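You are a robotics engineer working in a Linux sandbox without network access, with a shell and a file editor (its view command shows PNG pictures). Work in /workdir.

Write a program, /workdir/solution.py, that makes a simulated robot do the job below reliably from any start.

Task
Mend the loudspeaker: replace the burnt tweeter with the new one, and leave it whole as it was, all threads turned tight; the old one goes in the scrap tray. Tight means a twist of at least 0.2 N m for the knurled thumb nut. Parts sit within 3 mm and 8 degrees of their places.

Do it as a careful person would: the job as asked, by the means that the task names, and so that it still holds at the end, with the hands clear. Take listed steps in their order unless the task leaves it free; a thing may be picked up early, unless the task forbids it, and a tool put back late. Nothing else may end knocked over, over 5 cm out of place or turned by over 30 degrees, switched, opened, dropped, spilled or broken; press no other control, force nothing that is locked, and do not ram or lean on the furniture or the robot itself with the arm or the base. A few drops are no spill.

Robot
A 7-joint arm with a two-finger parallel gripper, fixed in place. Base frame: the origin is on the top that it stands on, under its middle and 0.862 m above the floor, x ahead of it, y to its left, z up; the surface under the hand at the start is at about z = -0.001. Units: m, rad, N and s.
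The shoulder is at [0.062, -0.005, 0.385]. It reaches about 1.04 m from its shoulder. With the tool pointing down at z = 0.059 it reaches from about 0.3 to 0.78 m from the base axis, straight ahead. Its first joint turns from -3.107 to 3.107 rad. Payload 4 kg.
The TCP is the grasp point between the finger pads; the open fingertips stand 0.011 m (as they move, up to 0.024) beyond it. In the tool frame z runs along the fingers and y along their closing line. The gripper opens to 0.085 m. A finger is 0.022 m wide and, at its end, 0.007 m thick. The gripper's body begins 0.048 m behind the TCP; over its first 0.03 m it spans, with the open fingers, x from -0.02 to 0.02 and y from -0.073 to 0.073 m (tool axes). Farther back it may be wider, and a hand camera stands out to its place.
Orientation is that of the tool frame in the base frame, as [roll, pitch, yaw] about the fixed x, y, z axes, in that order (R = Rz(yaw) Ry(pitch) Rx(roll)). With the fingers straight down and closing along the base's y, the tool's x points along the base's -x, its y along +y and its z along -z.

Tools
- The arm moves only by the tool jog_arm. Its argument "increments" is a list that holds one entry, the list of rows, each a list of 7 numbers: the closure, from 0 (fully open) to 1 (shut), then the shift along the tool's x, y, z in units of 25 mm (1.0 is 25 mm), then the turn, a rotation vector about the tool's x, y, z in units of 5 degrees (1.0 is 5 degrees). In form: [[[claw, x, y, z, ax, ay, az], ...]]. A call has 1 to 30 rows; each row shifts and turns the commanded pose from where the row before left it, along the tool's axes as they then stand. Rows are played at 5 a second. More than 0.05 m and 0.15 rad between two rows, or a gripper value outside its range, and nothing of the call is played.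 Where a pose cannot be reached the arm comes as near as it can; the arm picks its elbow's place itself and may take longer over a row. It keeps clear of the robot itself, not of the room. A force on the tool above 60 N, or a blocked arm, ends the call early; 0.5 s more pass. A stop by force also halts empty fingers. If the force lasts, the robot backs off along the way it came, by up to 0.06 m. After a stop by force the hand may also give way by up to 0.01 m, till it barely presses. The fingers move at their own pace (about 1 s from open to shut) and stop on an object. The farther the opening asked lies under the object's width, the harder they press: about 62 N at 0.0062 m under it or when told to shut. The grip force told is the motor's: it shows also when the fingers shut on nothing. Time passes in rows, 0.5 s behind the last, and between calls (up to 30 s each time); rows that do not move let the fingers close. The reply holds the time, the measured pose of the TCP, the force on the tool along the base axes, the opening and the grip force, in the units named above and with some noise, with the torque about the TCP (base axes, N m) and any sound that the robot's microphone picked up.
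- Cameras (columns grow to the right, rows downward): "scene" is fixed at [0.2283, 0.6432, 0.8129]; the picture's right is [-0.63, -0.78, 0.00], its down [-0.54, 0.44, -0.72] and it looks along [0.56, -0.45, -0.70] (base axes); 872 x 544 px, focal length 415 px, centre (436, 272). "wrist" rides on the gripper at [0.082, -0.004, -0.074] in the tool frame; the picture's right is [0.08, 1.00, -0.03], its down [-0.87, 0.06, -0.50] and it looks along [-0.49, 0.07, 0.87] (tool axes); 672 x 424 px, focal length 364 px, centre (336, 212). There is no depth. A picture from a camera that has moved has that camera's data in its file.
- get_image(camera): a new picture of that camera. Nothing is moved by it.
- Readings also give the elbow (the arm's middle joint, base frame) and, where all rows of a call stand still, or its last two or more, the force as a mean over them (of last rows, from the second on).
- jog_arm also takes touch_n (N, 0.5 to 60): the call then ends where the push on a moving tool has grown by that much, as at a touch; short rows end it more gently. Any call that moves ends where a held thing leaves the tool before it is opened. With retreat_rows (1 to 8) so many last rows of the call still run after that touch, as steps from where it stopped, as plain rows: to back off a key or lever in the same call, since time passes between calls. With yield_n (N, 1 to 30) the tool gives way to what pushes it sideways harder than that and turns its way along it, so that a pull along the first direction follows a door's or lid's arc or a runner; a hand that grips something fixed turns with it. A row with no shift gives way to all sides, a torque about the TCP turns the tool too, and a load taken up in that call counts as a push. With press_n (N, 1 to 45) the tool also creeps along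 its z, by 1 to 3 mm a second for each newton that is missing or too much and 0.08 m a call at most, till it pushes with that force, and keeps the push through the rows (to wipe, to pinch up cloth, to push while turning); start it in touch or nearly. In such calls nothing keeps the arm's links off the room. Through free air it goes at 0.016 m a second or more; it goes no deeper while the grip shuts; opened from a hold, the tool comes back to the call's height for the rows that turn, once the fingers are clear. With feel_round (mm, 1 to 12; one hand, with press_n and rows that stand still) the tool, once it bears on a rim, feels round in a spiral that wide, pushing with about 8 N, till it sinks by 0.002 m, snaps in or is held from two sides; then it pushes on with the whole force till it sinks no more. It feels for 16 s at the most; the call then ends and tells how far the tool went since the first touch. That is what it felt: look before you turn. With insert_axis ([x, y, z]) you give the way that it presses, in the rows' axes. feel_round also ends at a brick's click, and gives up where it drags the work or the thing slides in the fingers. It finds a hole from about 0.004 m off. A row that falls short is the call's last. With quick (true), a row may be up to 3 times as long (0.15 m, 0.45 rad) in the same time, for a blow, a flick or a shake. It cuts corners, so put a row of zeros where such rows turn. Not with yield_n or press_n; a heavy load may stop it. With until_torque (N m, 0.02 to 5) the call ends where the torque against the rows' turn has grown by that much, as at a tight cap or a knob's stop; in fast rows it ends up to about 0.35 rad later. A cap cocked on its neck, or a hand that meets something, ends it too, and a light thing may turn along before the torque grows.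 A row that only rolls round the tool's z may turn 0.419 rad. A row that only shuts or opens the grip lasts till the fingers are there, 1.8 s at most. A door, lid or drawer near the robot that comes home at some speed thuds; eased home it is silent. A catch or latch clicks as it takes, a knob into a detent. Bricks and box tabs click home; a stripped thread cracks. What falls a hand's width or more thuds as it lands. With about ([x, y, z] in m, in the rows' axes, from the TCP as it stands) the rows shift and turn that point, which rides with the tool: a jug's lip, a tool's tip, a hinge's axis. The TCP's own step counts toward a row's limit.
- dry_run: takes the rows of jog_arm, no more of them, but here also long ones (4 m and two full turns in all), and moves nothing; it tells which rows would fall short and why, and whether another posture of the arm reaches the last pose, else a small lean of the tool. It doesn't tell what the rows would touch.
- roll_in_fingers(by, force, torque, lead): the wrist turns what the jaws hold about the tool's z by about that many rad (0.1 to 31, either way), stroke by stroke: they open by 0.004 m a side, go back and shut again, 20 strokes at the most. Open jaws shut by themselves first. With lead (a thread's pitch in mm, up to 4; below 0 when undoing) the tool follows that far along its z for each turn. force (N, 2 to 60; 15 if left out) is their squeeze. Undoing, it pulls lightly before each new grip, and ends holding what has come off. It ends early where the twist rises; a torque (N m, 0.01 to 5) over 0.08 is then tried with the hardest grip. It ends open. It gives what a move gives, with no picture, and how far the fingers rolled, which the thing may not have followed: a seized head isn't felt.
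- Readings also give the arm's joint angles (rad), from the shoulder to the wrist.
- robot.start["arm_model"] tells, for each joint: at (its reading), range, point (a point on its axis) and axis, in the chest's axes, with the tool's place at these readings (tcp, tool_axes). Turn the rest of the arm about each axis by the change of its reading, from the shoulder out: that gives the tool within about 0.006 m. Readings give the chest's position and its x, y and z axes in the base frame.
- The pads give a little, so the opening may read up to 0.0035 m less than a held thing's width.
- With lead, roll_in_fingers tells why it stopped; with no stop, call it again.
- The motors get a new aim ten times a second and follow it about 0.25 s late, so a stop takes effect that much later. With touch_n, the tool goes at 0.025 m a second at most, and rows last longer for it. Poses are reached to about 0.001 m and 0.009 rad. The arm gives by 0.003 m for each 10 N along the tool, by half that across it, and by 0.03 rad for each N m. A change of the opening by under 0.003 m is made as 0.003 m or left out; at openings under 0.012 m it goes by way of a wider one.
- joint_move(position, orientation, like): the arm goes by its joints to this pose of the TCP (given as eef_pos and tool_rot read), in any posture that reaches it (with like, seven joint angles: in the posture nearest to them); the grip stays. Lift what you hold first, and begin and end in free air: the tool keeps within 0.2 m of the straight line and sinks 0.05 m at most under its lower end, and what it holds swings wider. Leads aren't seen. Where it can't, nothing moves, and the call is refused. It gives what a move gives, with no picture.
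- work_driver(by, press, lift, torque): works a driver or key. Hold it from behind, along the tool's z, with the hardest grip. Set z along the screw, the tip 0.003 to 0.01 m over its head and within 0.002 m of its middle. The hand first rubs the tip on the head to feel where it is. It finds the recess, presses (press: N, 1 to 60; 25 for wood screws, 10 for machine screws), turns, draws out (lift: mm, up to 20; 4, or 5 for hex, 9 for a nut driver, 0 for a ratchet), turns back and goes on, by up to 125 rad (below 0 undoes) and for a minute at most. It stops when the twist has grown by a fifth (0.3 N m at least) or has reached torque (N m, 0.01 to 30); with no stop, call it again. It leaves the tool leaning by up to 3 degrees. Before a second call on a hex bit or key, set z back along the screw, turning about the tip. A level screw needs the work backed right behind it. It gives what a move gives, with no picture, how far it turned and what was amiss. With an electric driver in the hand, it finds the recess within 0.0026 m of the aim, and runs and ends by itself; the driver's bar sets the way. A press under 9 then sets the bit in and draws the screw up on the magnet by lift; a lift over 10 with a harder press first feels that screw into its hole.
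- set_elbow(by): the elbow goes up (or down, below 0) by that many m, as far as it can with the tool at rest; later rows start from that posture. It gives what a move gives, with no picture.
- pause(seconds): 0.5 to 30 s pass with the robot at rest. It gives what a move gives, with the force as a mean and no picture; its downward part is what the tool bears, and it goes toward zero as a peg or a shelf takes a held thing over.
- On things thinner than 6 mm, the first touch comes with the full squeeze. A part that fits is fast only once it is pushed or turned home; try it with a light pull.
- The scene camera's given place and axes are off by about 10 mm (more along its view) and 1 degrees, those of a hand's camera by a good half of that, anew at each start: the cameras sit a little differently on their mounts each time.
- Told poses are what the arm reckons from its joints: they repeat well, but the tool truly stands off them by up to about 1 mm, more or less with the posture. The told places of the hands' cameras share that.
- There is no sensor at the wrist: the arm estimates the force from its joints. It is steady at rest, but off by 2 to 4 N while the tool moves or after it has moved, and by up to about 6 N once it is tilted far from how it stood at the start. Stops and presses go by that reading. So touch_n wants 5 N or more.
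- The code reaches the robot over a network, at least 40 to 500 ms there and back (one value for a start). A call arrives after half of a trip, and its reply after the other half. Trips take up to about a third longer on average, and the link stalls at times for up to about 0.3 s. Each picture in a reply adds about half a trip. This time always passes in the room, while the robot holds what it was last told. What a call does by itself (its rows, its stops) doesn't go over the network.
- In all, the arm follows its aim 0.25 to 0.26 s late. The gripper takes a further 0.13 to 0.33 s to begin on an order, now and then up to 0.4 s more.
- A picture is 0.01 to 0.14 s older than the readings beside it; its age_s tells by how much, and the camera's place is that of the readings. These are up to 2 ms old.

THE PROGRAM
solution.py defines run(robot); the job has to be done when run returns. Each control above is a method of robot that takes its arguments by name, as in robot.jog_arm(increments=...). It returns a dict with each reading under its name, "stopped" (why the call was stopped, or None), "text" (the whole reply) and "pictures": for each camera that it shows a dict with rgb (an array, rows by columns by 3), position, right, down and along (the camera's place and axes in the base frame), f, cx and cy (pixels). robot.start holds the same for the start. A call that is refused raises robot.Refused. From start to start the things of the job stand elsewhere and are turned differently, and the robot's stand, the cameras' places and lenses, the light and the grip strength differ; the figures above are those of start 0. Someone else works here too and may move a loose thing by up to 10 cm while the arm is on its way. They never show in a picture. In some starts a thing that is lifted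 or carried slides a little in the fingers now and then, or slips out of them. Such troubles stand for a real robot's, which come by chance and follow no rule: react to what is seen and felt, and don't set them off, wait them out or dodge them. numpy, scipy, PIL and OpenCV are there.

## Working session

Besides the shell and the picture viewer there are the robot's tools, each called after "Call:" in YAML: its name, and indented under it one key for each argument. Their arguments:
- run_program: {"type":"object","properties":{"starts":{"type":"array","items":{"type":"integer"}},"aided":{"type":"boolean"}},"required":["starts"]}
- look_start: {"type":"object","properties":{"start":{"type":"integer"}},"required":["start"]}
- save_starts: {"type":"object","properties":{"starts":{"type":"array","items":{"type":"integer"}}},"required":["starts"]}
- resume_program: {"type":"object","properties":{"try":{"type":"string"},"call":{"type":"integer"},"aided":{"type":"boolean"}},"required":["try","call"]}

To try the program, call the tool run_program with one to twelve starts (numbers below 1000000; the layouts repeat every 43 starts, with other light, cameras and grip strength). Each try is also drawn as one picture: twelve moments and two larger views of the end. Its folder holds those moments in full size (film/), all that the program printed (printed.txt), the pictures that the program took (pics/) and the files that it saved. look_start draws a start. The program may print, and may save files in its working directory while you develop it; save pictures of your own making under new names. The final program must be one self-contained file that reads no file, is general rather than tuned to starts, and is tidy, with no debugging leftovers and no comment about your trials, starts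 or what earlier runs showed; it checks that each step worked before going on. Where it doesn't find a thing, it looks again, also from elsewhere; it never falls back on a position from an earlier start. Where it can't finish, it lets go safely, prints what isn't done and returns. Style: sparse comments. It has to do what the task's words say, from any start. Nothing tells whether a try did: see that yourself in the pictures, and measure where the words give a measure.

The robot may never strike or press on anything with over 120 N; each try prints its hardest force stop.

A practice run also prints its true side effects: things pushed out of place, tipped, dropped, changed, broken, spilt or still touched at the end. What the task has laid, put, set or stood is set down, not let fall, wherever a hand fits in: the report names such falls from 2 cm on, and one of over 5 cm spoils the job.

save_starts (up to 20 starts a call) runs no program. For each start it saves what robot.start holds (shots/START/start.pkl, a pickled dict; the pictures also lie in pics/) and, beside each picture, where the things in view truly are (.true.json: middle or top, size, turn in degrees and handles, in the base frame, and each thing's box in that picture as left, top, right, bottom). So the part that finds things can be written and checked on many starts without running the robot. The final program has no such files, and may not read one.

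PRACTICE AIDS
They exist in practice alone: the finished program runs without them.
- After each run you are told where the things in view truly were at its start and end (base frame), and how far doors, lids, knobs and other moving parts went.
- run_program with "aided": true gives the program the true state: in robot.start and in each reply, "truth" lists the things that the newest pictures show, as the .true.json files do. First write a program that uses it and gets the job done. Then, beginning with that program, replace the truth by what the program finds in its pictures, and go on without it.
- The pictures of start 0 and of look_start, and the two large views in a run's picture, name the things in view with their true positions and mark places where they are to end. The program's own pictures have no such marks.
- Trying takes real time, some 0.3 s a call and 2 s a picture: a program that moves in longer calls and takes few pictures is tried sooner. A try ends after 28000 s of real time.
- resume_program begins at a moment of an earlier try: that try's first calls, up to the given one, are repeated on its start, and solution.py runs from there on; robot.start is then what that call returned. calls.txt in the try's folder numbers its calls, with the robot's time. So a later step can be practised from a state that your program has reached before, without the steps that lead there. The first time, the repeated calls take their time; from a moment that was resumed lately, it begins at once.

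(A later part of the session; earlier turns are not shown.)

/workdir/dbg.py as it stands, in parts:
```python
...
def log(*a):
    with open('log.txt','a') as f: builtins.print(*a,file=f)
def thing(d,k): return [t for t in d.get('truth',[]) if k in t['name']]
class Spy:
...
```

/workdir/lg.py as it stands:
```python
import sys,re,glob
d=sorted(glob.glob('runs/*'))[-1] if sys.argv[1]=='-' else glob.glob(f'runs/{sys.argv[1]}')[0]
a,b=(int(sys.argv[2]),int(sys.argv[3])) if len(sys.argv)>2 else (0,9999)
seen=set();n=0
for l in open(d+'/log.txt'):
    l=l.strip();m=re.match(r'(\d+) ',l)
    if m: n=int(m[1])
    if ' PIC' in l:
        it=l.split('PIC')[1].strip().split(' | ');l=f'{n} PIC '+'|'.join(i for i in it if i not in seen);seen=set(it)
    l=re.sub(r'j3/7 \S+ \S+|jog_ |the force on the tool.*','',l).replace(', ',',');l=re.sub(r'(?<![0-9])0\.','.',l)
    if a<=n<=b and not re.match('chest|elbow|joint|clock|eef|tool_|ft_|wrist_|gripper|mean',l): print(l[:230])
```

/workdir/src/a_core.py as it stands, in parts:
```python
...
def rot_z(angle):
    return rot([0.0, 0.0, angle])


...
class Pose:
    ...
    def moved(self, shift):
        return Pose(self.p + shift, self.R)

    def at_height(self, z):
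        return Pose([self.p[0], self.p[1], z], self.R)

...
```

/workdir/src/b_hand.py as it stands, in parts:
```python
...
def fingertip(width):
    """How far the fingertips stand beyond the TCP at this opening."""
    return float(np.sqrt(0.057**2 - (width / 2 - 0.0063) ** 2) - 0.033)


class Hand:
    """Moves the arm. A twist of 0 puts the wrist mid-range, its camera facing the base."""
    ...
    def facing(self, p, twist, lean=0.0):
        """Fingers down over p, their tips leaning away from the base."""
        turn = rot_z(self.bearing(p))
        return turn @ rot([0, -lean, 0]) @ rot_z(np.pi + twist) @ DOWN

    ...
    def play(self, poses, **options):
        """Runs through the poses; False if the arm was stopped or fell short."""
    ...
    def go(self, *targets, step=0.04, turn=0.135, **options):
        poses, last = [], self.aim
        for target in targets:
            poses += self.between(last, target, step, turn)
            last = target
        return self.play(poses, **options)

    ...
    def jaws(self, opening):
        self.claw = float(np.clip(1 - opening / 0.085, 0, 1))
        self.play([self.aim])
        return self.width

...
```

Call:
run_program:
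  starts: [0,1,2]
  aided: true

```text
start 0: the program ran to its end; ended at 95 s after 72 calls; force stops 0; side effects: none; picture: runs/013_start0/film.png
truly, at the start (base frame, m): bookshelf loudspeaker cabinet middle [0.596, 0.007, 0.075], turned -172.0 degrees; new tweeter middle [0.356, 0.046, 0.026], turned -67.0 degrees; tweeter clamp bracket middle [0.528, -0.003, 0.126], turned -172.0 degrees; knurled thumb nut middle [0.521, 0.045, 0.137], turned -22.0 degrees; knurled thumb nut middle [0.535, -0.052, 0.137], turned -158.0 degrees; burnt tweeter middle [0.528, -0.003, 0.122], turned -172.0 degrees; scrap tray top [0.849, 0.001, 0.012], turned -75.0 degrees; power valve middle [0.451, -0.208, 0.032], turned -113.0 degrees; compact disc middle [0.594, -0.165, -0.001], turned -72.0 degrees; power valve middle [0.333, -0.158, 0.032], turned -85.0 degrees; repair board middle [0.614, 0.051, 0.003], turned -175.0 degrees; carbon record brush middle [0.742, -0.157, 0.018], turned 39.0 degrees; loudspeaker leaflet middle [0.695, -0.391, 0.158], turned -175.0 degrees; velvet record pad middle [0.719, -0.271, 0.018], turned -14.0 degrees; remote stop key middle [0.785, -0.186, 0.02], slid to -0.0 (shut 0.0, open 0.002); remote pause key middle [0.792, -0.203, 0.02], slid to -0.0 (shut 0.0, open 0.002)
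truly, at the end (base frame, m): bookshelf loudspeaker cabinet middle [0.595, 0.007, 0.075], turned -172.0 degrees; new tweeter middle [0.356, 0.046, 0.026], turned -67.0 degrees; tweeter clamp bracket middle [0.527, -0.003, 0.126], turned -172.0 degrees; knurled thumb nut middle [0.521, 0.046, 0.136], turned -123.0 degrees; knurled thumb nut middle [0.535, -0.052, 0.137], turned 172.0 degrees; burnt tweeter middle [0.527, -0.003, 0.122], turned -172.0 degrees; scrap tray top [0.849, 0.001, 0.012], turned -75.0 degrees; repair board middle [0.614, 0.051, 0.003], turned -175.0 degrees; compact disc middle [0.594, -0.165, -0.001], turned -72.0 degrees; power valve middle [0.451, -0.208, 0.032], turned -113.0 degrees; power valve middle [0.333, -0.158, 0.032], turned -85.0 degrees; carbon record brush middle [0.742, -0.157, 0.018], turned 39.0 degrees; work bench middle drawer middle [0.555, -0.048, -0.14], slid to 0.0 (shut 0.0, open 0.387); scrap tray middle [0.849, 0.001, 0.02], turned -75.0 degrees; remote stop key middle [0.785, -0.186, 0.02], slid to -0.0 (shut 0.0, open 0.002); remote next key middle [0.81, -0.175, 0.02], slid to -0.0 (shut 0.0, open 0.002)
truly, parts that move: remote stop key slides from 0 (shut) to 2 (open) mm: -0 at the start, -0 to -0 on the way, -0 at the end; remote pause key slides from 0 (shut) to 2 (open) mm: -0 at the start, -0 to -0 on the way, -0 at the end; work bench middle drawer slides from 0 (shut) to 387 (open) mm: 0 at the start, 0 to 0 on the way, 0 at the end; remote next key slides from 0 (shut) to 2 (open) mm: -0 at the start, -0 to -0 on the way, -0 at the end

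start 1: the program ran to its end; ended at 182 s after 71 calls; force stops 0; side effects: none; picture: runs/013_start1/film.png
truly, at the start (base frame, m): bookshelf loudspeaker cabinet middle [0.64, -0.186, 0.07], turned 167.0 degrees; new tweeter middle [0.455, -0.143, 0.022], turned 71.0 degrees; tweeter clamp bracket middle [0.572, -0.17, 0.12], turned 167.0 degrees; knurled thumb nut middle [0.583, -0.121, 0.131], turned -178.0 degrees; knurled thumb nut middle [0.561, -0.22, 0.131], turned 161.0 degrees; burnt tweeter middle [0.572, -0.17, 0.116], turned 167.0 degrees; scrap tray top [0.857, -0.237, 0.008], turned -20.0 degrees; valve tester test key middle [0.171, -0.341, 0.069], slid to -0.0 (shut 0.0, open 0.002); power valve middle [0.336, -0.286, 0.025], turned -133.0 degrees; power valve middle [0.405, -0.284, 0.025], turned -72.0 degrees; valve tester power switch middle [0.096, -0.326, 0.078], turned to -0.0 degrees (shut 0.0, open 36.0); valve tester middle [0.171, -0.386, 0.062], turned 167.0 degrees; power valve middle [0.449, -0.313, 0.025], turned -102.0 degrees
truly, at the end (base frame, m): bookshelf loudspeaker cabinet middle [0.64, -0.186, 0.07], turned 167.0 degrees; new tweeter middle [0.455, -0.142, 0.022], turned 71.0 degrees; tweeter clamp bracket middle [0.571, -0.17, 0.12], turned 167.0 degrees; knurled thumb nut middle [0.583, -0.121, 0.13], turned -120.0 degrees; knurled thumb nut middle [0.561, -0.219, 0.131], turned 151.0 degrees; burnt tweeter middle [0.572, -0.171, 0.116], turned 167.0 degrees; scrap tray top [0.857, -0.237, 0.008], turned -20.0 degrees; repair board middle [0.646, -0.156, 0.0], turned 167.0 degrees; compact disc middle [0.525, -0.321, -0.004], turned -46.0 degrees; power valve middle [0.449, -0.313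, 0.025], turned -102.0 degrees; power valve middle [0.405, -0.284, 0.025], turned -72.0 degrees; carbon record brush middle [0.672, -0.34, 0.014], turned -23.0 degrees; power valve middle [0.336, -0.286, 0.025], turned -133.0 degrees; scrap tray middle [0.857, -0.237, 0.015], turned -20.0 degrees; remote stop key middle [0.731, -0.397, 0.015], slid to -0.0 (shut 0.0, open 0.002); remote next key middle [0.756, -0.394, 0.015], slid to -0.0 (shut 0.0, open 0.002)
truly, parts that move: valve tester test key slides from 0 (shut) to 2 (open) mm: -0 at the start, -0 to -0 on the way, -0 at the end; valve tester power switch turns from 0 (shut) to 36 (open) degrees: -0 at the start, -0 to -0 on the way, -0 at the end; remote stop key slides from 0 (shut) to 2 (open) mm: -0 at the start, -0 to -0 on the way, -0 at the end; remote pause key slides from 0 (shut) to 2 (open) mm: -0 at the start, -0 to -0 on the way, -0 at the end; remote next key slides from 0 (shut) to 2 (open) mm: -0 at the start, -0 to -0 on the way, -0 at the end; work bench middle drawer slides from 0 (shut) to 345 (open) mm: 0 at the start, 0 to 0 on the way, 0 at the end

start 2: the program ran to its end; ended at 213 s after 71 calls; force stops 0; side effects: none; picture: runs/013_start2/film.png
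truly, at the start (base frame, m): bookshelf loudspeaker cabinet middle [0.625, -0.129, 0.06], turned 179.0 degrees; new tweeter middle [0.364, -0.174, 0.016], turned 136.0 degrees; tweeter clamp bracket middle [0.563, -0.127, 0.106], turned 179.0 degrees; knurled thumb nut middle [0.565, -0.083, 0.117], turned 148.0 degrees; knurled thumb nut middle [0.562, -0.172, 0.116], turned 141.0 degrees; burnt tweeter middle [0.563, -0.127, 0.102], turned 179.0 degrees; scrap tray top [0.816, -0.284, 0.004], turned -19.0 degrees; power valve middle [0.4, -0.347, 0.022], turned -115.0 degrees; power valve middle [0.311, -0.327, 0.022], turned -103.0 degrees; power valve middle [0.288, -0.259, 0.022], turned -90.0 degrees; loudspeaker leaflet middle [0.565, -0.568, 0.134], turned 167.0 degrees; compact disc middle [0.513, -0.392, -0.008], turned -63.0 degrees; carbon record brush middle [0.609, -0.352, 0.006], turned 3.0 degrees; valve tester test key middle [0.134, -0.351, 0.066], slid to -0.0 (shut 0.0, open 0.002); velvet record pad middle [0.637, -0.481, 0.01], turned -3.0 degrees
truly, at the end (base frame, m): bookshelf loudspeaker cabinet middle [0.625, -0.129, 0.06], turned 178.0 degrees; new tweeter middle [0.364, -0.174, 0.016], turned 136.0 degrees; tweeter clamp bracket middle [0.563, -0.127, 0.105], turned 178.0 degrees; knurled thumb nut middle [0.565, -0.083, 0.115], turned -71.0 degrees; knurled thumb nut middle [0.562, -0.171, 0.116], turned 179.0 degrees; burnt tweeter middle [0.563, -0.127, 0.102], turned 178.0 degrees; scrap tray top [0.816, -0.284, 0.004], turned -19.0 degrees; repair board middle [0.613, -0.167, -0.004], turned 167.0 degrees; carbon record brush middle [0.609, -0.352, 0.006], turned 3.0 degrees; work bench middle drawer middle [0.537, -0.231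, -0.133], slid to 0.0 (shut 0.0, open 0.347); power valve middle [0.4, -0.347, 0.022], turned -115.0 degrees; power valve middle [0.288, -0.259, 0.022], turned -90.0 degrees; compact disc middle [0.513, -0.392, -0.008], turned -63.0 degrees; scrap tray middle [0.816, -0.284, 0.012], turned -19.0 degrees; power valve middle [0.311, -0.327, 0.022], turned -103.0 degrees; remote control middle [0.755, -0.42, 0.001], turned 97.0 degrees
truly, parts that move: valve tester test key slides from 0 (shut) to 2 (open) mm: -0 at the start, -0 to -0 on the way, -0 at the end; remote stop key slides from 0 (shut) to 2 (open) mm: -0 at the start, -0 to -0 on the way, -0 at the end; remote next key slides from 0 (shut) to 2 (open) mm: -0 at the start, -0 to -0 on the way, -0 at the end; work bench middle drawer slides from 0 (shut) to 347 (open) mm: 0 at the start, 0 to 0 on the way, 0 at the end
```

```bash
cd /workdir && for s in 0 1 2; do python3 lg.py 013_start$s 4 120 | grep -v -E '^[0-9]* [0-9.]* [0-9]+  |touch'| cut -c1-190; echo; done
```

```text
7 PIC books [.596,.007,.075] -172 0|new t [.356,.046,.026] -67 0|tweet [.528,-.003,.126] -172 0|knurl [.521,.045,.137] -22 0|knurl [.535,-.052,.137] -158 0|burnt [.528,-.003,.122] -172 0
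8 21.2 29 until=.6 [.5213,.0459,.1571] F [3.8,1.7,-.2] Tz -.11 w .026 61.8 
9 PIC tweet [.528,-.003,.126] -171 1|knurl [.521,.045,.136] 109 0
13 36.2 29 until=.6 [.521,.0448,.1572] F [2.4,-2.3,-.5] Tz .27 w .026 61.0 
14 PIC tweet [.527,-.003,.126] -171 1|knurl [.521,.045,.136] -97 0|burnt [.528,-.003,.122] -171 1
18 44.2 29 until=.6 [.5211,.0454,.1578] F [1.6,-.4,-.3] Tz -.12 w .0257 62.0  stopped in row 3: the torque grew by the amount asked; the commanded p
19 PIC books [.595,.007,.075] -172 0|knurl [.521,.045,.136] -98 0
[ .01  .23 -.04]
tw 1.789 [-.07  .35  .14] [ 2.5 -.9 -.7]
tw 1.761 [ .16 -.16  .25] [-.1 -1.7 -.2]
tw 1.731 [-.02 -.1   .3 ] [-.8 -.7 -.4]
tw 1.702 [-.09  .19  .22] [.9 .  1.3]
tw 1.672 [-.2   .2   .31] [ 2.6 -.1 -1. ]
tw 1.644 [-.05  .22  .29] [ 3.1 -.6  .1]
tw 1.609 [.13 .04 .3 ] [ 1.9 -1.   1.6]
tw 1.579 [ .24 -.02  .32] [ 1.7 -1.6  .4]
29 PIC knurl [.521,.045,.136] -110 0|knurl [.535,-.052,.138] -158 0
[ .09 -.05 -.11]
31 PIC knurl [.535,-.052,.137] -158 0
37 PIC knurl [.535,-.052,.138] -158 0|burnt [.528,-.003,.122] -172 1
38 63.6 29 until=.6 [.5354,-.0517,.1577] F [-.9,.3,.6] Tz -.27 w .026 61.2  stopped in row 9: the torque grew by the amount asked; the commanded p
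39 PIC tweet [.527,-.003,.126] -172 1|knurl [.521,.045,.136] -109 0|knurl [.535,-.052,.137] 172 0
[ .   -.01 -.17]
tw .963 [-.09 -.01  .39] [-.9 -1.2  1. ]
tw .933 [-.02 -.17  .38] [-1.4 -.3 -.4]
tw .907 [.18 .08 .36] [ .7 -1.4 -.3]
tw .875 [.07 .13 .41] [ 1.2 -.6  .1]
tw .843 [.16 .   .37] [ .5 -1.7 -.2]
tw .814 [ .21 -.14  .37] [-.8 -1.9  .1]
tw .782 [.09 .08 .27] [ 1.4 -1.5  .4]
tw .75 [.32 .1  .25] [ 1.  -3.6  .4]
49 PIC knurl [.535,-.052,.137] 168 0|burnt [.527,-.003,.122] -172 1
[ .26  .05 -.05]
51 PIC knurl [.535,-.052,.137] 169 0
57 PIC knurl [.535,-.052,.137] 170 0
58 84.2 29 until=.6 [.5205,.044,.1571] F [1.1,-2.8,.8] Tz -.26 w .026 61.7  stopped in row 6: the torque grew by the amount asked; the commanded p
59 PIC knurl [.521,.045,.136] -116 0|knurl [.535,-.052,.137] 172 0
[ .16  .26 -.01]
tw 1.402 [.28 .06 .21] [ .9 -5.6 -.8]
tw 1.373 [-.04  .13  .25] [-1.  -3.3 -1. ]
tw 1.342 [.01 .46 .25] [ .7 -4.4 -1. ]
tw 1.313 [.05 .35 .3 ] [ .3 -4.8  .2]
tw 1.283 [.   .05 .32] [ .5 -3.   .2]
tw 1.249 [.21 .16 .29] [ .7 -3.  -.7]
tw 1.219 [ .31 -.05  .25] [-1.8 -2.2  1.6]
tw 1.187 [.14 .23 .22] [ .  -.7  .7]
69 PIC knurl [.521,.046,.136] -123 0
[ .28  .13 -.09]
71 PIC 

7 PIC books [.64,-.186,.07] 167 0|new t [.455,-.143,.022] 71 0|tweet [.572,-.17,.12] 167 0|knurl [.583,-.121,.131] -178 0|knurl [.561,-.22,.131] 161 0|burnt [.572,-.17,.116] 167 0
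8 77.3 roll  by=31 lead=.8 torqu=.45 [.5833,-.1217,.1497] F [-1.0,-1.21,-.43] Tz -.01 w .0388 .1  the twist at the wrist rose to the torque asked for {'fingers rolled': 9.652,'strokes': 6}
the twist at the wrist rose to the torque asked for
9 PIC new t [.455,-.142,.022] 71 0|tweet [.572,-.17,.12] 168 1|knurl [.583,-.121,.13] -91 0|knurl [.561,-.219,.131] 162 0|burnt [.572,-.171,.116] 167 0
[-.09  .25  .04]
tw .98 [.18 .   .25] [-1.2 -2.2  .8]
tw .949 [ .26 -.22  .26] [-2.3 -2.1 -.1]
tw .919 [ .06 -.07  .28] [-2.   .1 -.6]
tw .889 [-.01  .07  .32] [-1.5  .5  .7]
tw .861 [.06 .01 .23] [-.9 -.6  .2]
tw .834 [.42 .02 .31] [-.7 -2.8  1. ]
tw .802 [.1  .23 .18] [ .3 -1.6  .9]
tw .769 [.16 .2  .28] [ .7 -.5  .4]
22 PIC knurl [.583,-.121,.13] -104 0
[.08 .2  .  ]
24 PIC 
30 PIC 
31 120.3 roll  by=31 lead=.8 torqu=.45 [.561,-.2198,.1508] F [-1.4,.32,.27] Tz .15 w .0388 .1  the twist at the wrist rose to the torque asked for {'fingers rolled': .017,'strokes': 2}
the twist at the wrist rose to the torque asked for
32 PIC tweet [.571,-.17,.12] 167 1|knurl [.583,-.121,.13] -103 0|knurl [.561,-.219,.131] 151 0
[.01 .1  .05]
tw .984 [-.2  -.16  .47] [-2.8  1.7  .4]
tw .961 [-.08 -.21  .63] [-3.2  .9  1.1]
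tw .934 [-.15  .04  .78] [-.9  .1  1.2]
tw .912 [-.13 -.03  .89] [-1.3  1.9 -.2]
tw .88 [.   .06 .91] [-2.1  1.   1.8]
tw .852 [-.17  .11  1.08] [-1.   .4 -.1]
tw .821 [-.02 -.08  1.07] [-1.2 -.6  .7]
tw .793 [.19 .35 1.04] [-.5  .5 -.3]
45 PIC tweet [.572,-.17,.12] 167 1|knurl [.583,-.121,.13] -102 0|knurl [.561,-.219,.131] 146 0
[ .25 -.08 -.05]
47 PIC knurl [.561,-.219,.131] 149 0
53 PIC knurl [.561,-.219,.131] 150 0
54 161.4 roll  by=31 lead=.8 torqu=.45 [.5833,-.1209,.1506] F [.27,-1.46,2.03] Tz .02 w .0392 .1  the twist at the wrist rose to the torque asked for {'fingers rolled': .017,'strokes': 2}
the twist at the wrist rose to the torque asked for
55 PIC knurl [.583,-.121,.13] -107 0|knurl [.561,-.219,.131] 151 0
[-.05  .05 -.13]
tw .979 [-.15 -.22  .07] [ .2  .5 -.3]
tw .95 [.02 .05 .2 ] [ 1.6 -1.1  .4]
tw .916 [-.62 -.25  .17] [1.3 2.2 1.4]
tw .892 [-.1  -.38  .18] [ .4 -.6  1.8]
tw .859 [-.2  -.2   .14] [ 1.8 -.3 -1.4]
tw .829 [-.09 -.6   .15] [-.6 -1.1  .1]
tw .798 [-.1  -.45  .26] [ .6 -.3  .5]
tw .773 [ .06 -.37  .25] [ 1.1 -1.2  .5]
68 PIC tweet [.571,-.17,.12] 167 1|knurl [.583,-.121,.13] -120 0
[ .12  .1  -.05]
70 PIC 

7 PIC books [.625,-.129,.06] 179 0|new t [.364,-.174,.016] 136 0|tweet [.563,-.127,.106] 179 0|knurl [.565,-.083,.117] 147 0|knurl [.562,-.172,.116] 141 0|burnt [.563,-.127,.102] 179 0
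8 97.6 roll  by=31 lead=.8 torqu=.3 [.5644,-.083,.1358] F [1.07,1.31,2.29] Tz -.08 w .0351 .1  the twist at the wrist rose to the torque asked for {'fingers rolled': 14.957,'strokes': 8}
the twist at the wrist rose to the torque asked for
9 PIC tweet [.563,-.128,.106] 180 1|knurl [.565,-.083,.115] -49 0|knurl [.562,-.172,.116] 140 0|burnt [.564,-.128,.102] 179 0
[-.07  .17  .08]
tw .974 [-.21  .1   .07] [-.7  2.   3.1]
tw .947 [-.15  .18  .09] [.8 .9 2.2]
tw .914 [-.25  .    .16] [-.3  .7  2.9]
tw .884 [.05 .16 .11] [ .6 -.9  2.8]
tw .856 [-.36  .14  .05] [.4 .4 3.1]
tw .826 [-.16  .04  .07] [.3 .2 1.6]
tw .794 [-.1  -.22  .14] [-1.9 -.8  3.3]
tw .764 [-.22 -.06  .12] [-.9  .7  3.2]
22 PIC tweet [.563,-.127,.106] 180 1|knurl [.565,-.083,.115] -63 0
[-.05  .16 -.05]
24 PIC 
30 PIC 
31 149.2 roll  by=31 lead=.8 torqu=.3 [.5619,-.1719,.1357] F [.75,1.82,1.7] Tz -.13 w .0351 .0  the twist at the wrist rose to the torque asked for {'fingers rolled': 4.712,'strokes': 3}
the twist at the wrist rose to the torque asked for
32 PIC books [.625,-.129,.06] 178 0|tweet [.563,-.127,.105] 178 0|knurl [.565,-.083,.115] -62 0|knurl [.562,-.172,.116] -171 0|burnt [.563,-.128,.102] 178 0
[-.11  .29 -.01]
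tw .977 [-.29  .34  .3 ] [-.6  1.9  6.1]
tw .945 [-.35  .11  .26] [.6 1.6 4.5]
tw .917 [-.05  .22  .2 ] [ 1.  -.5  5.3]
tw .887 [-.23  .11  .4 ] [-.5  .7  4.5]
tw .86 [-.14  .11  .37] [.1 .3 4.4]
tw .832 [.25 .06 .13] [-.5 -2.4  4.7]
tw .807 [.07 .13 .62] [ .3 -1.9  4.7]
tw .784 [-.09  .14  .74] [-.1 -1.5  5.6]
45 PIC knurl [.562,-.172,.116] 178 0
[-.39  .01 -.07]
47 PIC knurl [.562,-.172,.116] 179 0
53 PIC burnt [.564,-.128,.102] 178 0
54 192.8 roll  by=31 lead=.8 torqu=.3 [.5645,-.082,.1362] F [-.34,.78,2.57] Tz -.04 w .0351 .1  the twist at the wrist rose to the torque asked for {'fingers rolled': .017,'strokes': 2}
the twist at the wrist rose to the torque asked for
55 PIC knurl [.565,-.083,.115] -63 0
[-.77 -.35 -.07]
tw .986 [-.03  .48  .49] [.4 .8 4.3]
tw .955 [-.46  .22  .47] [.9 1.9 2.1]
tw .926 [-.21  .21  .37] [.6 .3 3.9]
tw .896 [.04 .05 .44] [ .6 -.4  2.5]
tw .868 [-.1   .14  .35] [ .7 -.4  1.2]
tw .834 [-.01 -.18  .36] [-.6 -1.3  1. ]
tw .807 [ .04 -.19  .42] [-1.2 -1.   2. ]
tw .779 [ .22 -.02  .48] [-.4  .2  2.5]
68 PIC knurl [.565,-.083,.115] -71 0|knurl [.562,-.171,.116] 179 0|burnt [.563,-.127,.102] 178 0
[-.09  .06 -.05]
70 PIC 
```

```bash
cd /workdir && cat > exp4.py <<'EOF'

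def run(robot):
    robot=Spy(robot); S=robot.start; h=Hand(robot)
    def snap(): return robot.get_image(camera='wrist')
    c=thing(S,'cabinet')[0];s=c['size'][0]/.24;k=c['size'][2]/.133;zb=c['foot_top_z'][0]
    h.go(h.aim.at_height(.39))
    N=thing(S,'nut')
    for i,n in enumerate(N+N+N):
        p=np.r_[n['centre'][:2],zb+.11*k+.0150*k+fingertip(.026)];T=lambda t,dz=0:Pose(p+[0,0,dz],h.facing(p,t))
        h.claw=1-(.026*s+.012)/.085
        h.go(T(2 if i<4 else 0,.04 if i else .15));h.go(h.aim.at_height(p[2]+.03));h.go(h.aim.at_height(p[2]),step=.005,touch_n=8);h.jaws(0);snap()
        if i<2:
            for j in range(8):
                ok=h.go(T(-2),turn=.2,until_torque=.45);snap()
                h.jaws(.026*s+.008);h.go(T(2),turn=.41);h.jaws(0)
                if not ok: break
        for m in range(3):
            L=[]
            for j in range(8):
                h.play([h.aim*Pose(R=rot_z(.1 if i<4 else -.05))]);L.append(float(h.torque[2]))
            log('tw',i,L);snap()
        h.jaws(.04);log('zero',h.torque[2])
        h.go(h.aim.moved([0,0,.04]))
EOF
cat src/a_core.py src/b_hand.py src/c_fit.py dbg.py exp4.py > solution.py
```

```text
(no output)
```

Call:
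run_program:
  starts: [1,2]
  aided: true

```text
start 1: the program ran to its end; ended at 303 s after 226 calls; force stops 0; side effects: ls nut2 was turned back after it was tightened; picture: runs/014_start1/film.png
truly, at the start (base frame, m): bookshelf loudspeaker cabinet middle [0.64, -0.186, 0.07], turned 167.0 degrees; new tweeter middle [0.455, -0.143, 0.022], turned 71.0 degrees; tweeter clamp bracket middle [0.572, -0.17, 0.12], turned 167.0 degrees; knurled thumb nut middle [0.583, -0.121, 0.131], turned -178.0 degrees; knurled thumb nut middle [0.561, -0.22, 0.131], turned 161.0 degrees; burnt tweeter middle [0.572, -0.17, 0.116], turned 167.0 degrees; scrap tray top [0.857, -0.237, 0.008], turned -20.0 degrees; valve tester test key middle [0.171, -0.341, 0.069], slid to -0.0 (shut 0.0, open 0.002); power valve middle [0.336, -0.286, 0.025], turned -133.0 degrees; power valve middle [0.405, -0.284, 0.025], turned -72.0 degrees; valve tester power switch middle [0.096, -0.326, 0.078], turned to -0.0 degrees (shut 0.0, open 36.0); valve tester middle [0.171, -0.386, 0.062], turned 167.0 degrees; power valve middle [0.449, -0.313, 0.025], turned -102.0 degrees
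truly, at the end (base frame, m): bookshelf loudspeaker cabinet middle [0.64, -0.187, 0.07], turned 167.0 degrees; new tweeter middle [0.455, -0.143, 0.022], turned 71.0 degrees; tweeter clamp bracket middle [0.573, -0.17, 0.12], turned 168.0 degrees; knurled thumb nut middle [0.584, -0.122, 0.13], turned -99.0 degrees; knurled thumb nut middle [0.561, -0.22, 0.132], turned -174.0 degrees; burnt tweeter middle [0.572, -0.171, 0.116], turned 167.0 degrees; scrap tray top [0.856, -0.237, 0.008], turned -20.0 degrees; repair board middle [0.646, -0.156, 0.0], turned 167.0 degrees; power valve middle [0.449, -0.313, 0.025], turned -102.0 degrees; compact disc middle [0.525, -0.321, -0.004], turned -46.0 degrees; power valve middle [0.405, -0.284, 0.025], turned -72.0 degrees; carbon record brush middle [0.672, -0.34, 0.014], turned -23.0 degrees; power valve middle [0.336, -0.286, 0.025], turned -133.0 degrees; remote stop key middle [0.731, -0.397, 0.015], slid to -0.0 (shut 0.0, open 0.002); remote pause key middle [0.733, -0.413, 0.015], slid to -0.0 (shut 0.0, open 0.002); remote next key middle [0.756, -0.394, 0.015], slid to -0.0 (shut 0.0, open 0.002)
truly, parts that move: valve tester test key slides from 0 (shut) to 2 (open) mm: -0 at the start, -0 to -0 on the way, -0 at the end; valve tester power switch turns from 0 (shut) to 36 (open) degrees: -0 at the start, -0 to -0 on the way, -0 at the end; remote stop key slides from 0 (shut) to 2 (open) mm: -0 at the start, -0 to -0 on the way, -0 at the end; remote pause key slides from 0 (shut) to 2 (open) mm: -0 at the start, -0 to -0 on the way, -0 at the end; remote next key slides from 0 (shut) to 2 (open) mm: -0 at the start, -0 to -0 on the way, -0 at the end; work bench middle drawer slides from 0 (shut) to 345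 (open) mm: 0 at the start, 0 to 0 on the way, 0 at the end

start 2: the program ran to its end; ended at 349 s after 241 calls; force stops 0; side effects: none; picture: runs/014_start2/film.png
truly, at the start (base frame, m): bookshelf loudspeaker cabinet middle [0.625, -0.129, 0.06], turned 179.0 degrees; new tweeter middle [0.364, -0.174, 0.016], turned 136.0 degrees; tweeter clamp bracket middle [0.563, -0.127, 0.106], turned 179.0 degrees; knurled thumb nut middle [0.565, -0.083, 0.117], turned 148.0 degrees; knurled thumb nut middle [0.562, -0.172, 0.116], turned 141.0 degrees; burnt tweeter middle [0.563, -0.127, 0.102], turned 179.0 degrees; scrap tray top [0.816, -0.284, 0.004], turned -19.0 degrees; power valve middle [0.4, -0.347, 0.022], turned -115.0 degrees; power valve middle [0.311, -0.327, 0.022], turned -103.0 degrees; power valve middle [0.288, -0.259, 0.022], turned -90.0 degrees; loudspeaker leaflet middle [0.565, -0.568, 0.134], turned 167.0 degrees; compact disc middle [0.513, -0.392, -0.008], turned -63.0 degrees; carbon record brush middle [0.609, -0.352, 0.006], turned 3.0 degrees; valve tester test key middle [0.134, -0.351, 0.066], slid to -0.0 (shut 0.0, open 0.002); velvet record pad middle [0.637, -0.481, 0.01], turned -3.0 degrees
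truly, at the end (base frame, m): bookshelf loudspeaker cabinet middle [0.625, -0.129, 0.06], turned 178.0 degrees; new tweeter middle [0.364, -0.174, 0.016], turned 136.0 degrees; tweeter clamp bracket middle [0.564, -0.127, 0.105], turned 179.0 degrees; knurled thumb nut middle [0.565, -0.083, 0.115], turned -156.0 degrees; knurled thumb nut middle [0.562, -0.172, 0.116], turned -119.0 degrees; burnt tweeter middle [0.564, -0.128, 0.102], turned 178.0 degrees; scrap tray top [0.816, -0.285, 0.004], turned -19.0 degrees; repair board middle [0.613, -0.168, -0.004], turned 167.0 degrees; carbon record brush middle [0.609, -0.352, 0.006], turned 3.0 degrees; power valve middle [0.4, -0.347, 0.022], turned -115.0 degrees; compact disc middle [0.513, -0.392, -0.008], turned -63.0 degrees; work bench middle drawer middle [0.537, -0.231, -0.133], slid to 0.0 (shut 0.0, open 0.347); power valve middle [0.288, -0.259, 0.022], turned -90.0 degrees; scrap tray middle [0.816, -0.285, 0.012], turned -19.0 degrees; power valve middle [0.311, -0.327, 0.022], turned -103.0 degrees; velvet record pad middle [0.637, -0.481, 0.01], turned -3.0 degrees
truly, parts that move: valve tester test key slides from 0 (shut) to 2 (open) mm: -0 at the start, -0 to -0 on the way, -0 at the end; remote stop key slides from 0 (shut) to 2 (open) mm: -0 at the start, -0 to -0 on the way, -0 at the end; remote next key slides from 0 (shut) to 2 (open) mm: -0 at the start, -0 to -0 on the way, -0 at the end; work bench middle drawer slides from 0 (shut) to 347 (open) mm: 0 at the start, 0 to 0 on the way, 0 at the end
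```

```bash
cd /workdir && for s in 1 2; do python3 lg.py 014_start$s 4 320 | grep -v -E '^[0-9]* [0-9.]* [0-9]+  [^{]*$|touch|PIC $'| cut -c1-190; echo; done
```

```text
7 PIC books [.64,-.186,.07] 167 0|new t [.455,-.143,.022] 71 0|tweet [.572,-.17,.12] 167 0|knurl [.583,-.121,.131] -178 0|knurl [.561,-.22,.131] 161 0|burnt [.572,-.17,.116] 167 0
8 21.6 20 until=.45 [.5832,-.1215,.1501] F [-1.7,-.1,1.5] Tz .07 w .0264 71.0 
9 PIC knurl [.583,-.121,.131] -47 0
13 34.6 20 until=.45 [.5835,-.1215,.1504] F [-.9,-.6,-.4] Tz .14 w .0264 70.4 
14 PIC tweet [.572,-.17,.12] 168 1|knurl [.583,-.121,.13] 84 0
18 49.0 20 until=.45 [.5832,-.1219,.1506] F [-1.0,.3,.6] Tz -.18 w .0264 70.3  stopped in row 18: the torque grew by the amount asked; the commanded
19 PIC knurl [.583,-.121,.13] -116 0|knurl [.561,-.22,.131] 162 0|burnt [.572,-.17,.116] 168 0
tw 0 [.4,.44,.48,.43,.44,.55,.56,.67]
31 PIC new t [.455,-.142,.022] 71 0|knurl [.583,-.121,.13] -160 0|knurl [.561,-.219,.132] 162 0|burnt [.572,-.17,.116] 168 1
tw 0 [.53,.59,.81,1.02,.72,.66,.91,.72]
40 PIC knurl [.583,-.121,.13] -168 0|burnt [.572,-.17,.116] 167 1
tw 0 [.73,1.01,.81,.66,.84,.9,.68,.91]
zero .02
57 100.3 20 until=.45 [.5609,-.2202,.1509] F [-1.0,-1.6,2.0] Tz -.32 w .0264 70.8  stopped in row 2: the torque grew by the amount asked; the commanded p
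58 PIC tweet [.572,-.17,.12] 167 1|knurl [.561,-.219,.131] 157 0
tw 1 [.46,.85,.78,.7,.89,.92,.68,.76]
70 PIC tweet [.572,-.169,.12] 167 1|knurl [.584,-.121,.13] -166 0|knurl [.561,-.219,.131] 147 0
tw 1 [.83,.82,.93,1.08,.71,.69,.84,.89]
79 PIC tweet [.572,-.169,.12] 166 1|knurl [.561,-.219,.131] 146 0
tw 1 [.72,.84,.9,.64,.86,.87,.61,.97]
88 PIC knurl [.584,-.121,.13] -165 0|burnt [.572,-.17,.116] 166 1
zero .0
95 PIC knurl [.561,-.219,.131] 148 0|burnt [.572,-.17,.116] 167 1
tw 2 [.25,.74,.82,.85,.98,.98,.84,.68]
104 PIC knurl [.584,-.121,.13] -168 0|knurl [.561,-.219,.131] 150 0
tw 2 [.94,.71,.83,.85,.8,.73,.82,.89]
113 PIC knurl [.583,-.121,.13] -169 0
tw 2 [.85,.95,.88,.79,.76,.86,.73,1.02]
122 PIC knurl [.56,-.219,.131] 150 0
zero -.04
129 PIC knurl [.584,-.121,.13] -169 0
tw 3 [.68,.94,.71,.76,.92,.94,.78,.65]
138 PIC knurl [.584,-.121,.13] -168 0|knurl [.561,-.219,.131] 146 0|burnt [.572,-.17,.116] 166 1
tw 3 [.74,.7,.81,.89,.68,.58,.81,.79]
147 PIC tweet [.572,-.169,.12] 165 1|knurl [.561,-.219,.131] 145 0
tw 3 [.73,.93,.82,.6,.77,.77,.78,.82]
156 PIC knurl [.584,-.121,.13] -167 0
zero -.06
163 PIC knurl [.561,-.219,.131] 147 0
tw 4 [-.27,-.33,-.32,-.42,-.38,-.29,-.34,-.3]
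172 PIC tweet [.573,-.169,.12] 165 1|knurl [.584,-.121,.13] -145 0|knurl [.561,-.219,.131] 149 0
tw 4 [-.24,-.38,-.46,-.28,-.32,-.35,-.4,-.28]
181 PIC knurl [.584,-.121,.13] -122 0|knurl [.561,-.219,.131] 150 0
tw 4 [-.39,-.11,-.21,-.16,-.26,-.36,-.27,-.37]
190 PIC knurl [.584,-.121,.13] -99 0|burnt [.572,-.17,.116] 166 0
zero -.11
tw 5 [.12,-.18,-.25,-.11,-.13,-.09,-.14,-.34]
206 PIC tweet [.573,-.169,.12] 166 1|knurl [.561,-.219,.132] 173 0
tw 5 [-.37,-.31,-.31,-.5,-.74,-.96,-.85,-1.04]
215 PIC tweet [.573,-.17,.12] 168 1|knurl [.561,-.219,.132] -172 0|burnt [.573,-.17,.116] 167 0
tw 5 [-.91,-.91,-.72,-.63,-.73,-.87,-.8,-.89]
224 PIC books [.64,-.187,.07] 167 0|new t [.455,-.143,.022] 71 0|knurl [.584,-.122,.13] -99 0|knurl [.561,-.22,.132] -172 0|burnt [.572,-.171,.116] 167 0
zero .09

7 PIC books [.625,-.129,.06] 179 0|new t [.364,-.174,.016] 136 0|tweet [.563,-.127,.106] 179 0|knurl [.565,-.083,.117] 147 0|knurl [.562,-.172,.116] 141 0|burnt [.563,-.127,.102] 179 0
8 21.8 20 until=.45 [.5647,-.0829,.1362] F [-2.2,-.1,1.9] Tz -.21 w .023 64.6 
9 PIC knurl [.565,-.083,.116] -82 0
13 35.0 20 until=.45 [.5645,-.0832,.1361] F [-2.5,-1.3,2.7] Tz -.1 w .023 64.9 
14 PIC tweet [.564,-.127,.106] 179 0|knurl [.565,-.083,.116] 49 0|burnt [.564,-.127,.102] 179 0
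18 48.1 20 until=.45 [.5644,-.0833,.1358] F [-1.8,-2.4,3.3] Tz -.05 w .0238 64.8 
19 PIC knurl [.565,-.083,.116] 179 0
23 62.1 20 until=.45 [.5647,-.083,.1366] F [-.8,-.9,2.7] Tz .14 w .0238 64.5 
24 PIC tweet [.563,-.127,.106] 179 1|knurl [.565,-.083,.115] -50 0|knurl [.562,-.172,.116] 140 0|burnt [.563,-.127,.102] 179 0
28 73.3 20 until=.45 [.5648,-.0827,.1366] F [-1.4,2.3,3.3] Tz -.09 w .023 64.5  stopped in row 5: the torque grew by the amount asked; the commanded p
29 PIC books [.625,-.129,.06] 178 0|knurl [.565,-.083,.115] -97 0|knurl [.562,-.172,.116] 139 0
tw 0 [.2,.36,.39,.46,.46,.3,.45,.4]
41 PIC knurl [.565,-.083,.115] -133 0|knurl [.562,-.171,.116] 133 0|burnt [.563,-.127,.102] 178 0
tw 0 [.41,.39,.48,.38,.39,.47,.48,.54]
50 PIC knurl [.565,-.082,.115] -152 0|knurl [.562,-.171,.116] 132 0
tw 0 [.45,.45,.42,.51,.43,.57,.45,.42]
59 PIC tweet [.563,-.126,.106] 178 1|knurl [.565,-.082,.115] -169 0|knurl [.562,-.171,.116] 131 0
zero -.01
66 PIC knurl [.565,-.082,.115] -168 0|knurl [.562,-.171,.116] 132 0
67 130.5 20 until=.45 [.5628,-.1713,.1359] F [-.7,3.2,3.2] Tz .29 w .0238 64.5 
68 PIC tweet [.563,-.126,.105] 178 0|knurl [.565,-.083,.115] -167 0|knurl [.562,-.171,.116] -96 0
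72 140.5 20 until=.45 [.5622,-.1723,.1366] F [.2,.8,3.6] Tz -.17 w .023 65.1  stopped in row 3: the torque grew by the amount asked; the commanded p
73 PIC knurl [.562,-.171,.116] -105 0
tw 1 [.29,.5,.31,.26,.29,.32,.57,.44]
85 PIC knurl [.565,-.082,.115] -166 0|knurl [.562,-.171,.116] -149 0
tw 1 [.34,.52,.52,.36,.48,.5,.46,.51]
94 PIC knurl [.562,-.171,.116] 178 0
tw 1 [.48,.55,.65,.68,.52,.42,.55,.57]
zero -.1
tw 2 [.58,.42,.48,.58,.53,.53,.49,.38]
119 PIC knurl [.565,-.082,.115] -169 0
tw 2 [.39,.61,.51,.57,.65,.52,.38,.46]
128 PIC knurl [.565,-.082,.115] -172 0
tw 2 [.52,.56,.7,.6,.52,.39,.46,.58]
137 PIC knurl [.565,-.082,.115] -175 0|burnt [.563,-.127,.102] 177 0
zero .0
144 PIC knurl [.562,-.171,.116] 179 0
tw 3 [.79,.48,.52,.48,.56,.74,.68,.61]
153 PIC knurl [.562,-.171,.116] 178 0
tw 3 [.44,.55,.51,.48,.74,.62,.44,.51]
tw 3 [.5,.67,.72,.65,.52,.54,.76,.41]
171 PIC tweet [.563,-.126,.105] 177 0|knurl [.566,-.082,.115] -175 0
zero .06
178 PIC tweet [.563,-.126,.105] 178 0
tw 4 [-.32,-.44,-.39,-.63,-.5,-.53,-.63,-.42]
187 PIC books [.625,-.13,.06] 178 0|tweet [.563,-.127,.105] 178 0|knurl [.565,-.083,.115] -170 0|knurl [.562,-.172,.116] 178 0|burnt [.563,-.128,.102] 177 0
tw 4 [-.55,-.54,-.58,-.54,-.64,-.52,-.45,-.48]
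196 PIC new t [.364,-.175,.016] 136 0|knurl [.565,-.083,.115] -163 0|knurl [.562,-.172,.116] 179 0
tw 4 [-.45,-.53,-.25,-.28,-.62,-.47,-.48,-.53]
205 PIC new t [.364,-.174,.016] 136 0|knurl [.565,-.083,.115] -157 0
zero .03
212 PIC knurl [.565,-.083,.115] -156 0
tw 5 [-.3,-.31,-.18,-.3,-.25,-.29,-.05,-.36]
221 PIC tweet [.564,-.127,.105] 179 0|knurl [.562,-.172,.116] -159 0|burnt [.564,-.128,.102] 178 0
tw 5 [-.26,-.48,-.43,-.39,-.39,-.31,-.35,-.29]
230 PIC knurl [.562,-.172,.116] -139 0
tw 5 [-.42,-.29,-.42,-.3,-.42,-.44,-.23,-.42]
239 PIC books [.625,-.129,.06] 178 0|knurl [.562,-.172,.116] -119 0
zero -.04
```

```bash
cd /workdir && cat mont.py && ls runs/009_start0/pics | grep png | tr '\n' ' ' && python3 - <<'EOF'
import pickle,cv2,numpy as np
ims=[]
for n in (29,34,36,40,46,51,56,66,70,78,82,88):
    im=np.array(pickle.load(open(f'runs/009_start0/p{n:03d}.pkl','rb'))['pictures']['wrist']['rgb'],np.uint8)[...,::-1].copy()
    cv2.putText(im,str(n),(5,25),0,.9,(0,255,255),2);ims.append(im)
cv2.imwrite('view/a.png',np.vstack([np.hstack(ims[i:i+3]) for i in range(0,12,3)]))
EOF
```

```text
import sys,cv2,numpy as np
def mont(files,out,cols,scale=1.0,labels=None):
    ims=[]
    for i,f in enumerate(files):
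        im=cv2.imread(f) if isinstance(f,str) else f
        im=cv2.resize(im,None,fx=scale,fy=scale,interpolation=cv2.INTER_AREA if scale<1 else cv2.INTER_CUBIC)
        if labels: cv2.putText(im,str(labels[i]),(4,18),0,0.6,(0,255,255),2)
        ims.append(im)
    h=max(i.shape[0] for i in ims);w=max(i.shape[1] for i in ims)
    rows=(len(ims)+cols-1)//cols
    M=np.zeros((rows*h,cols*w,3),np.uint8)
    for k,im in enumerate(ims):
        M[k//cols*h:k//cols*h+im.shape[0],k%cols*w:k%cols*w+im.shape[1]]=im
    cv2.imwrite(out,M)
218_wrist.png 219_wrist.png 224_wrist.png 226_wrist.png 228_wrist.png 230_wrist.png 236_wrist.png 238_wrist.png 240_wrist.png 242_wrist.png 244_wrist.png 246_wrist.png 248_wrist.png 254_wrist.png 256_wrist.png 258_wrist.png 260_wrist.png 267_wrist.png 272_wrist.png 274_wrist.png 277_wrist.png 288_wrist.png 292_wrist.png 294_wrist.png 298_wrist.png 301_wrist.png 305_wrist.png 311_wrist.png 313_wrist.png 316_wrist.png 318_wrist.png 321_wrist.png 325_wrist.png 332_wrist.png 334_wrist.png 339_wrist.png 346_wrist.png 354_wrist.png 361_wrist.png 369_wrist.png 376_wrist.png 384_wrist.png 391_wrist.png 399_wrist.png 407_wrist.png 414_wrist.png 421_wrist.png 426_wrist.png 
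```

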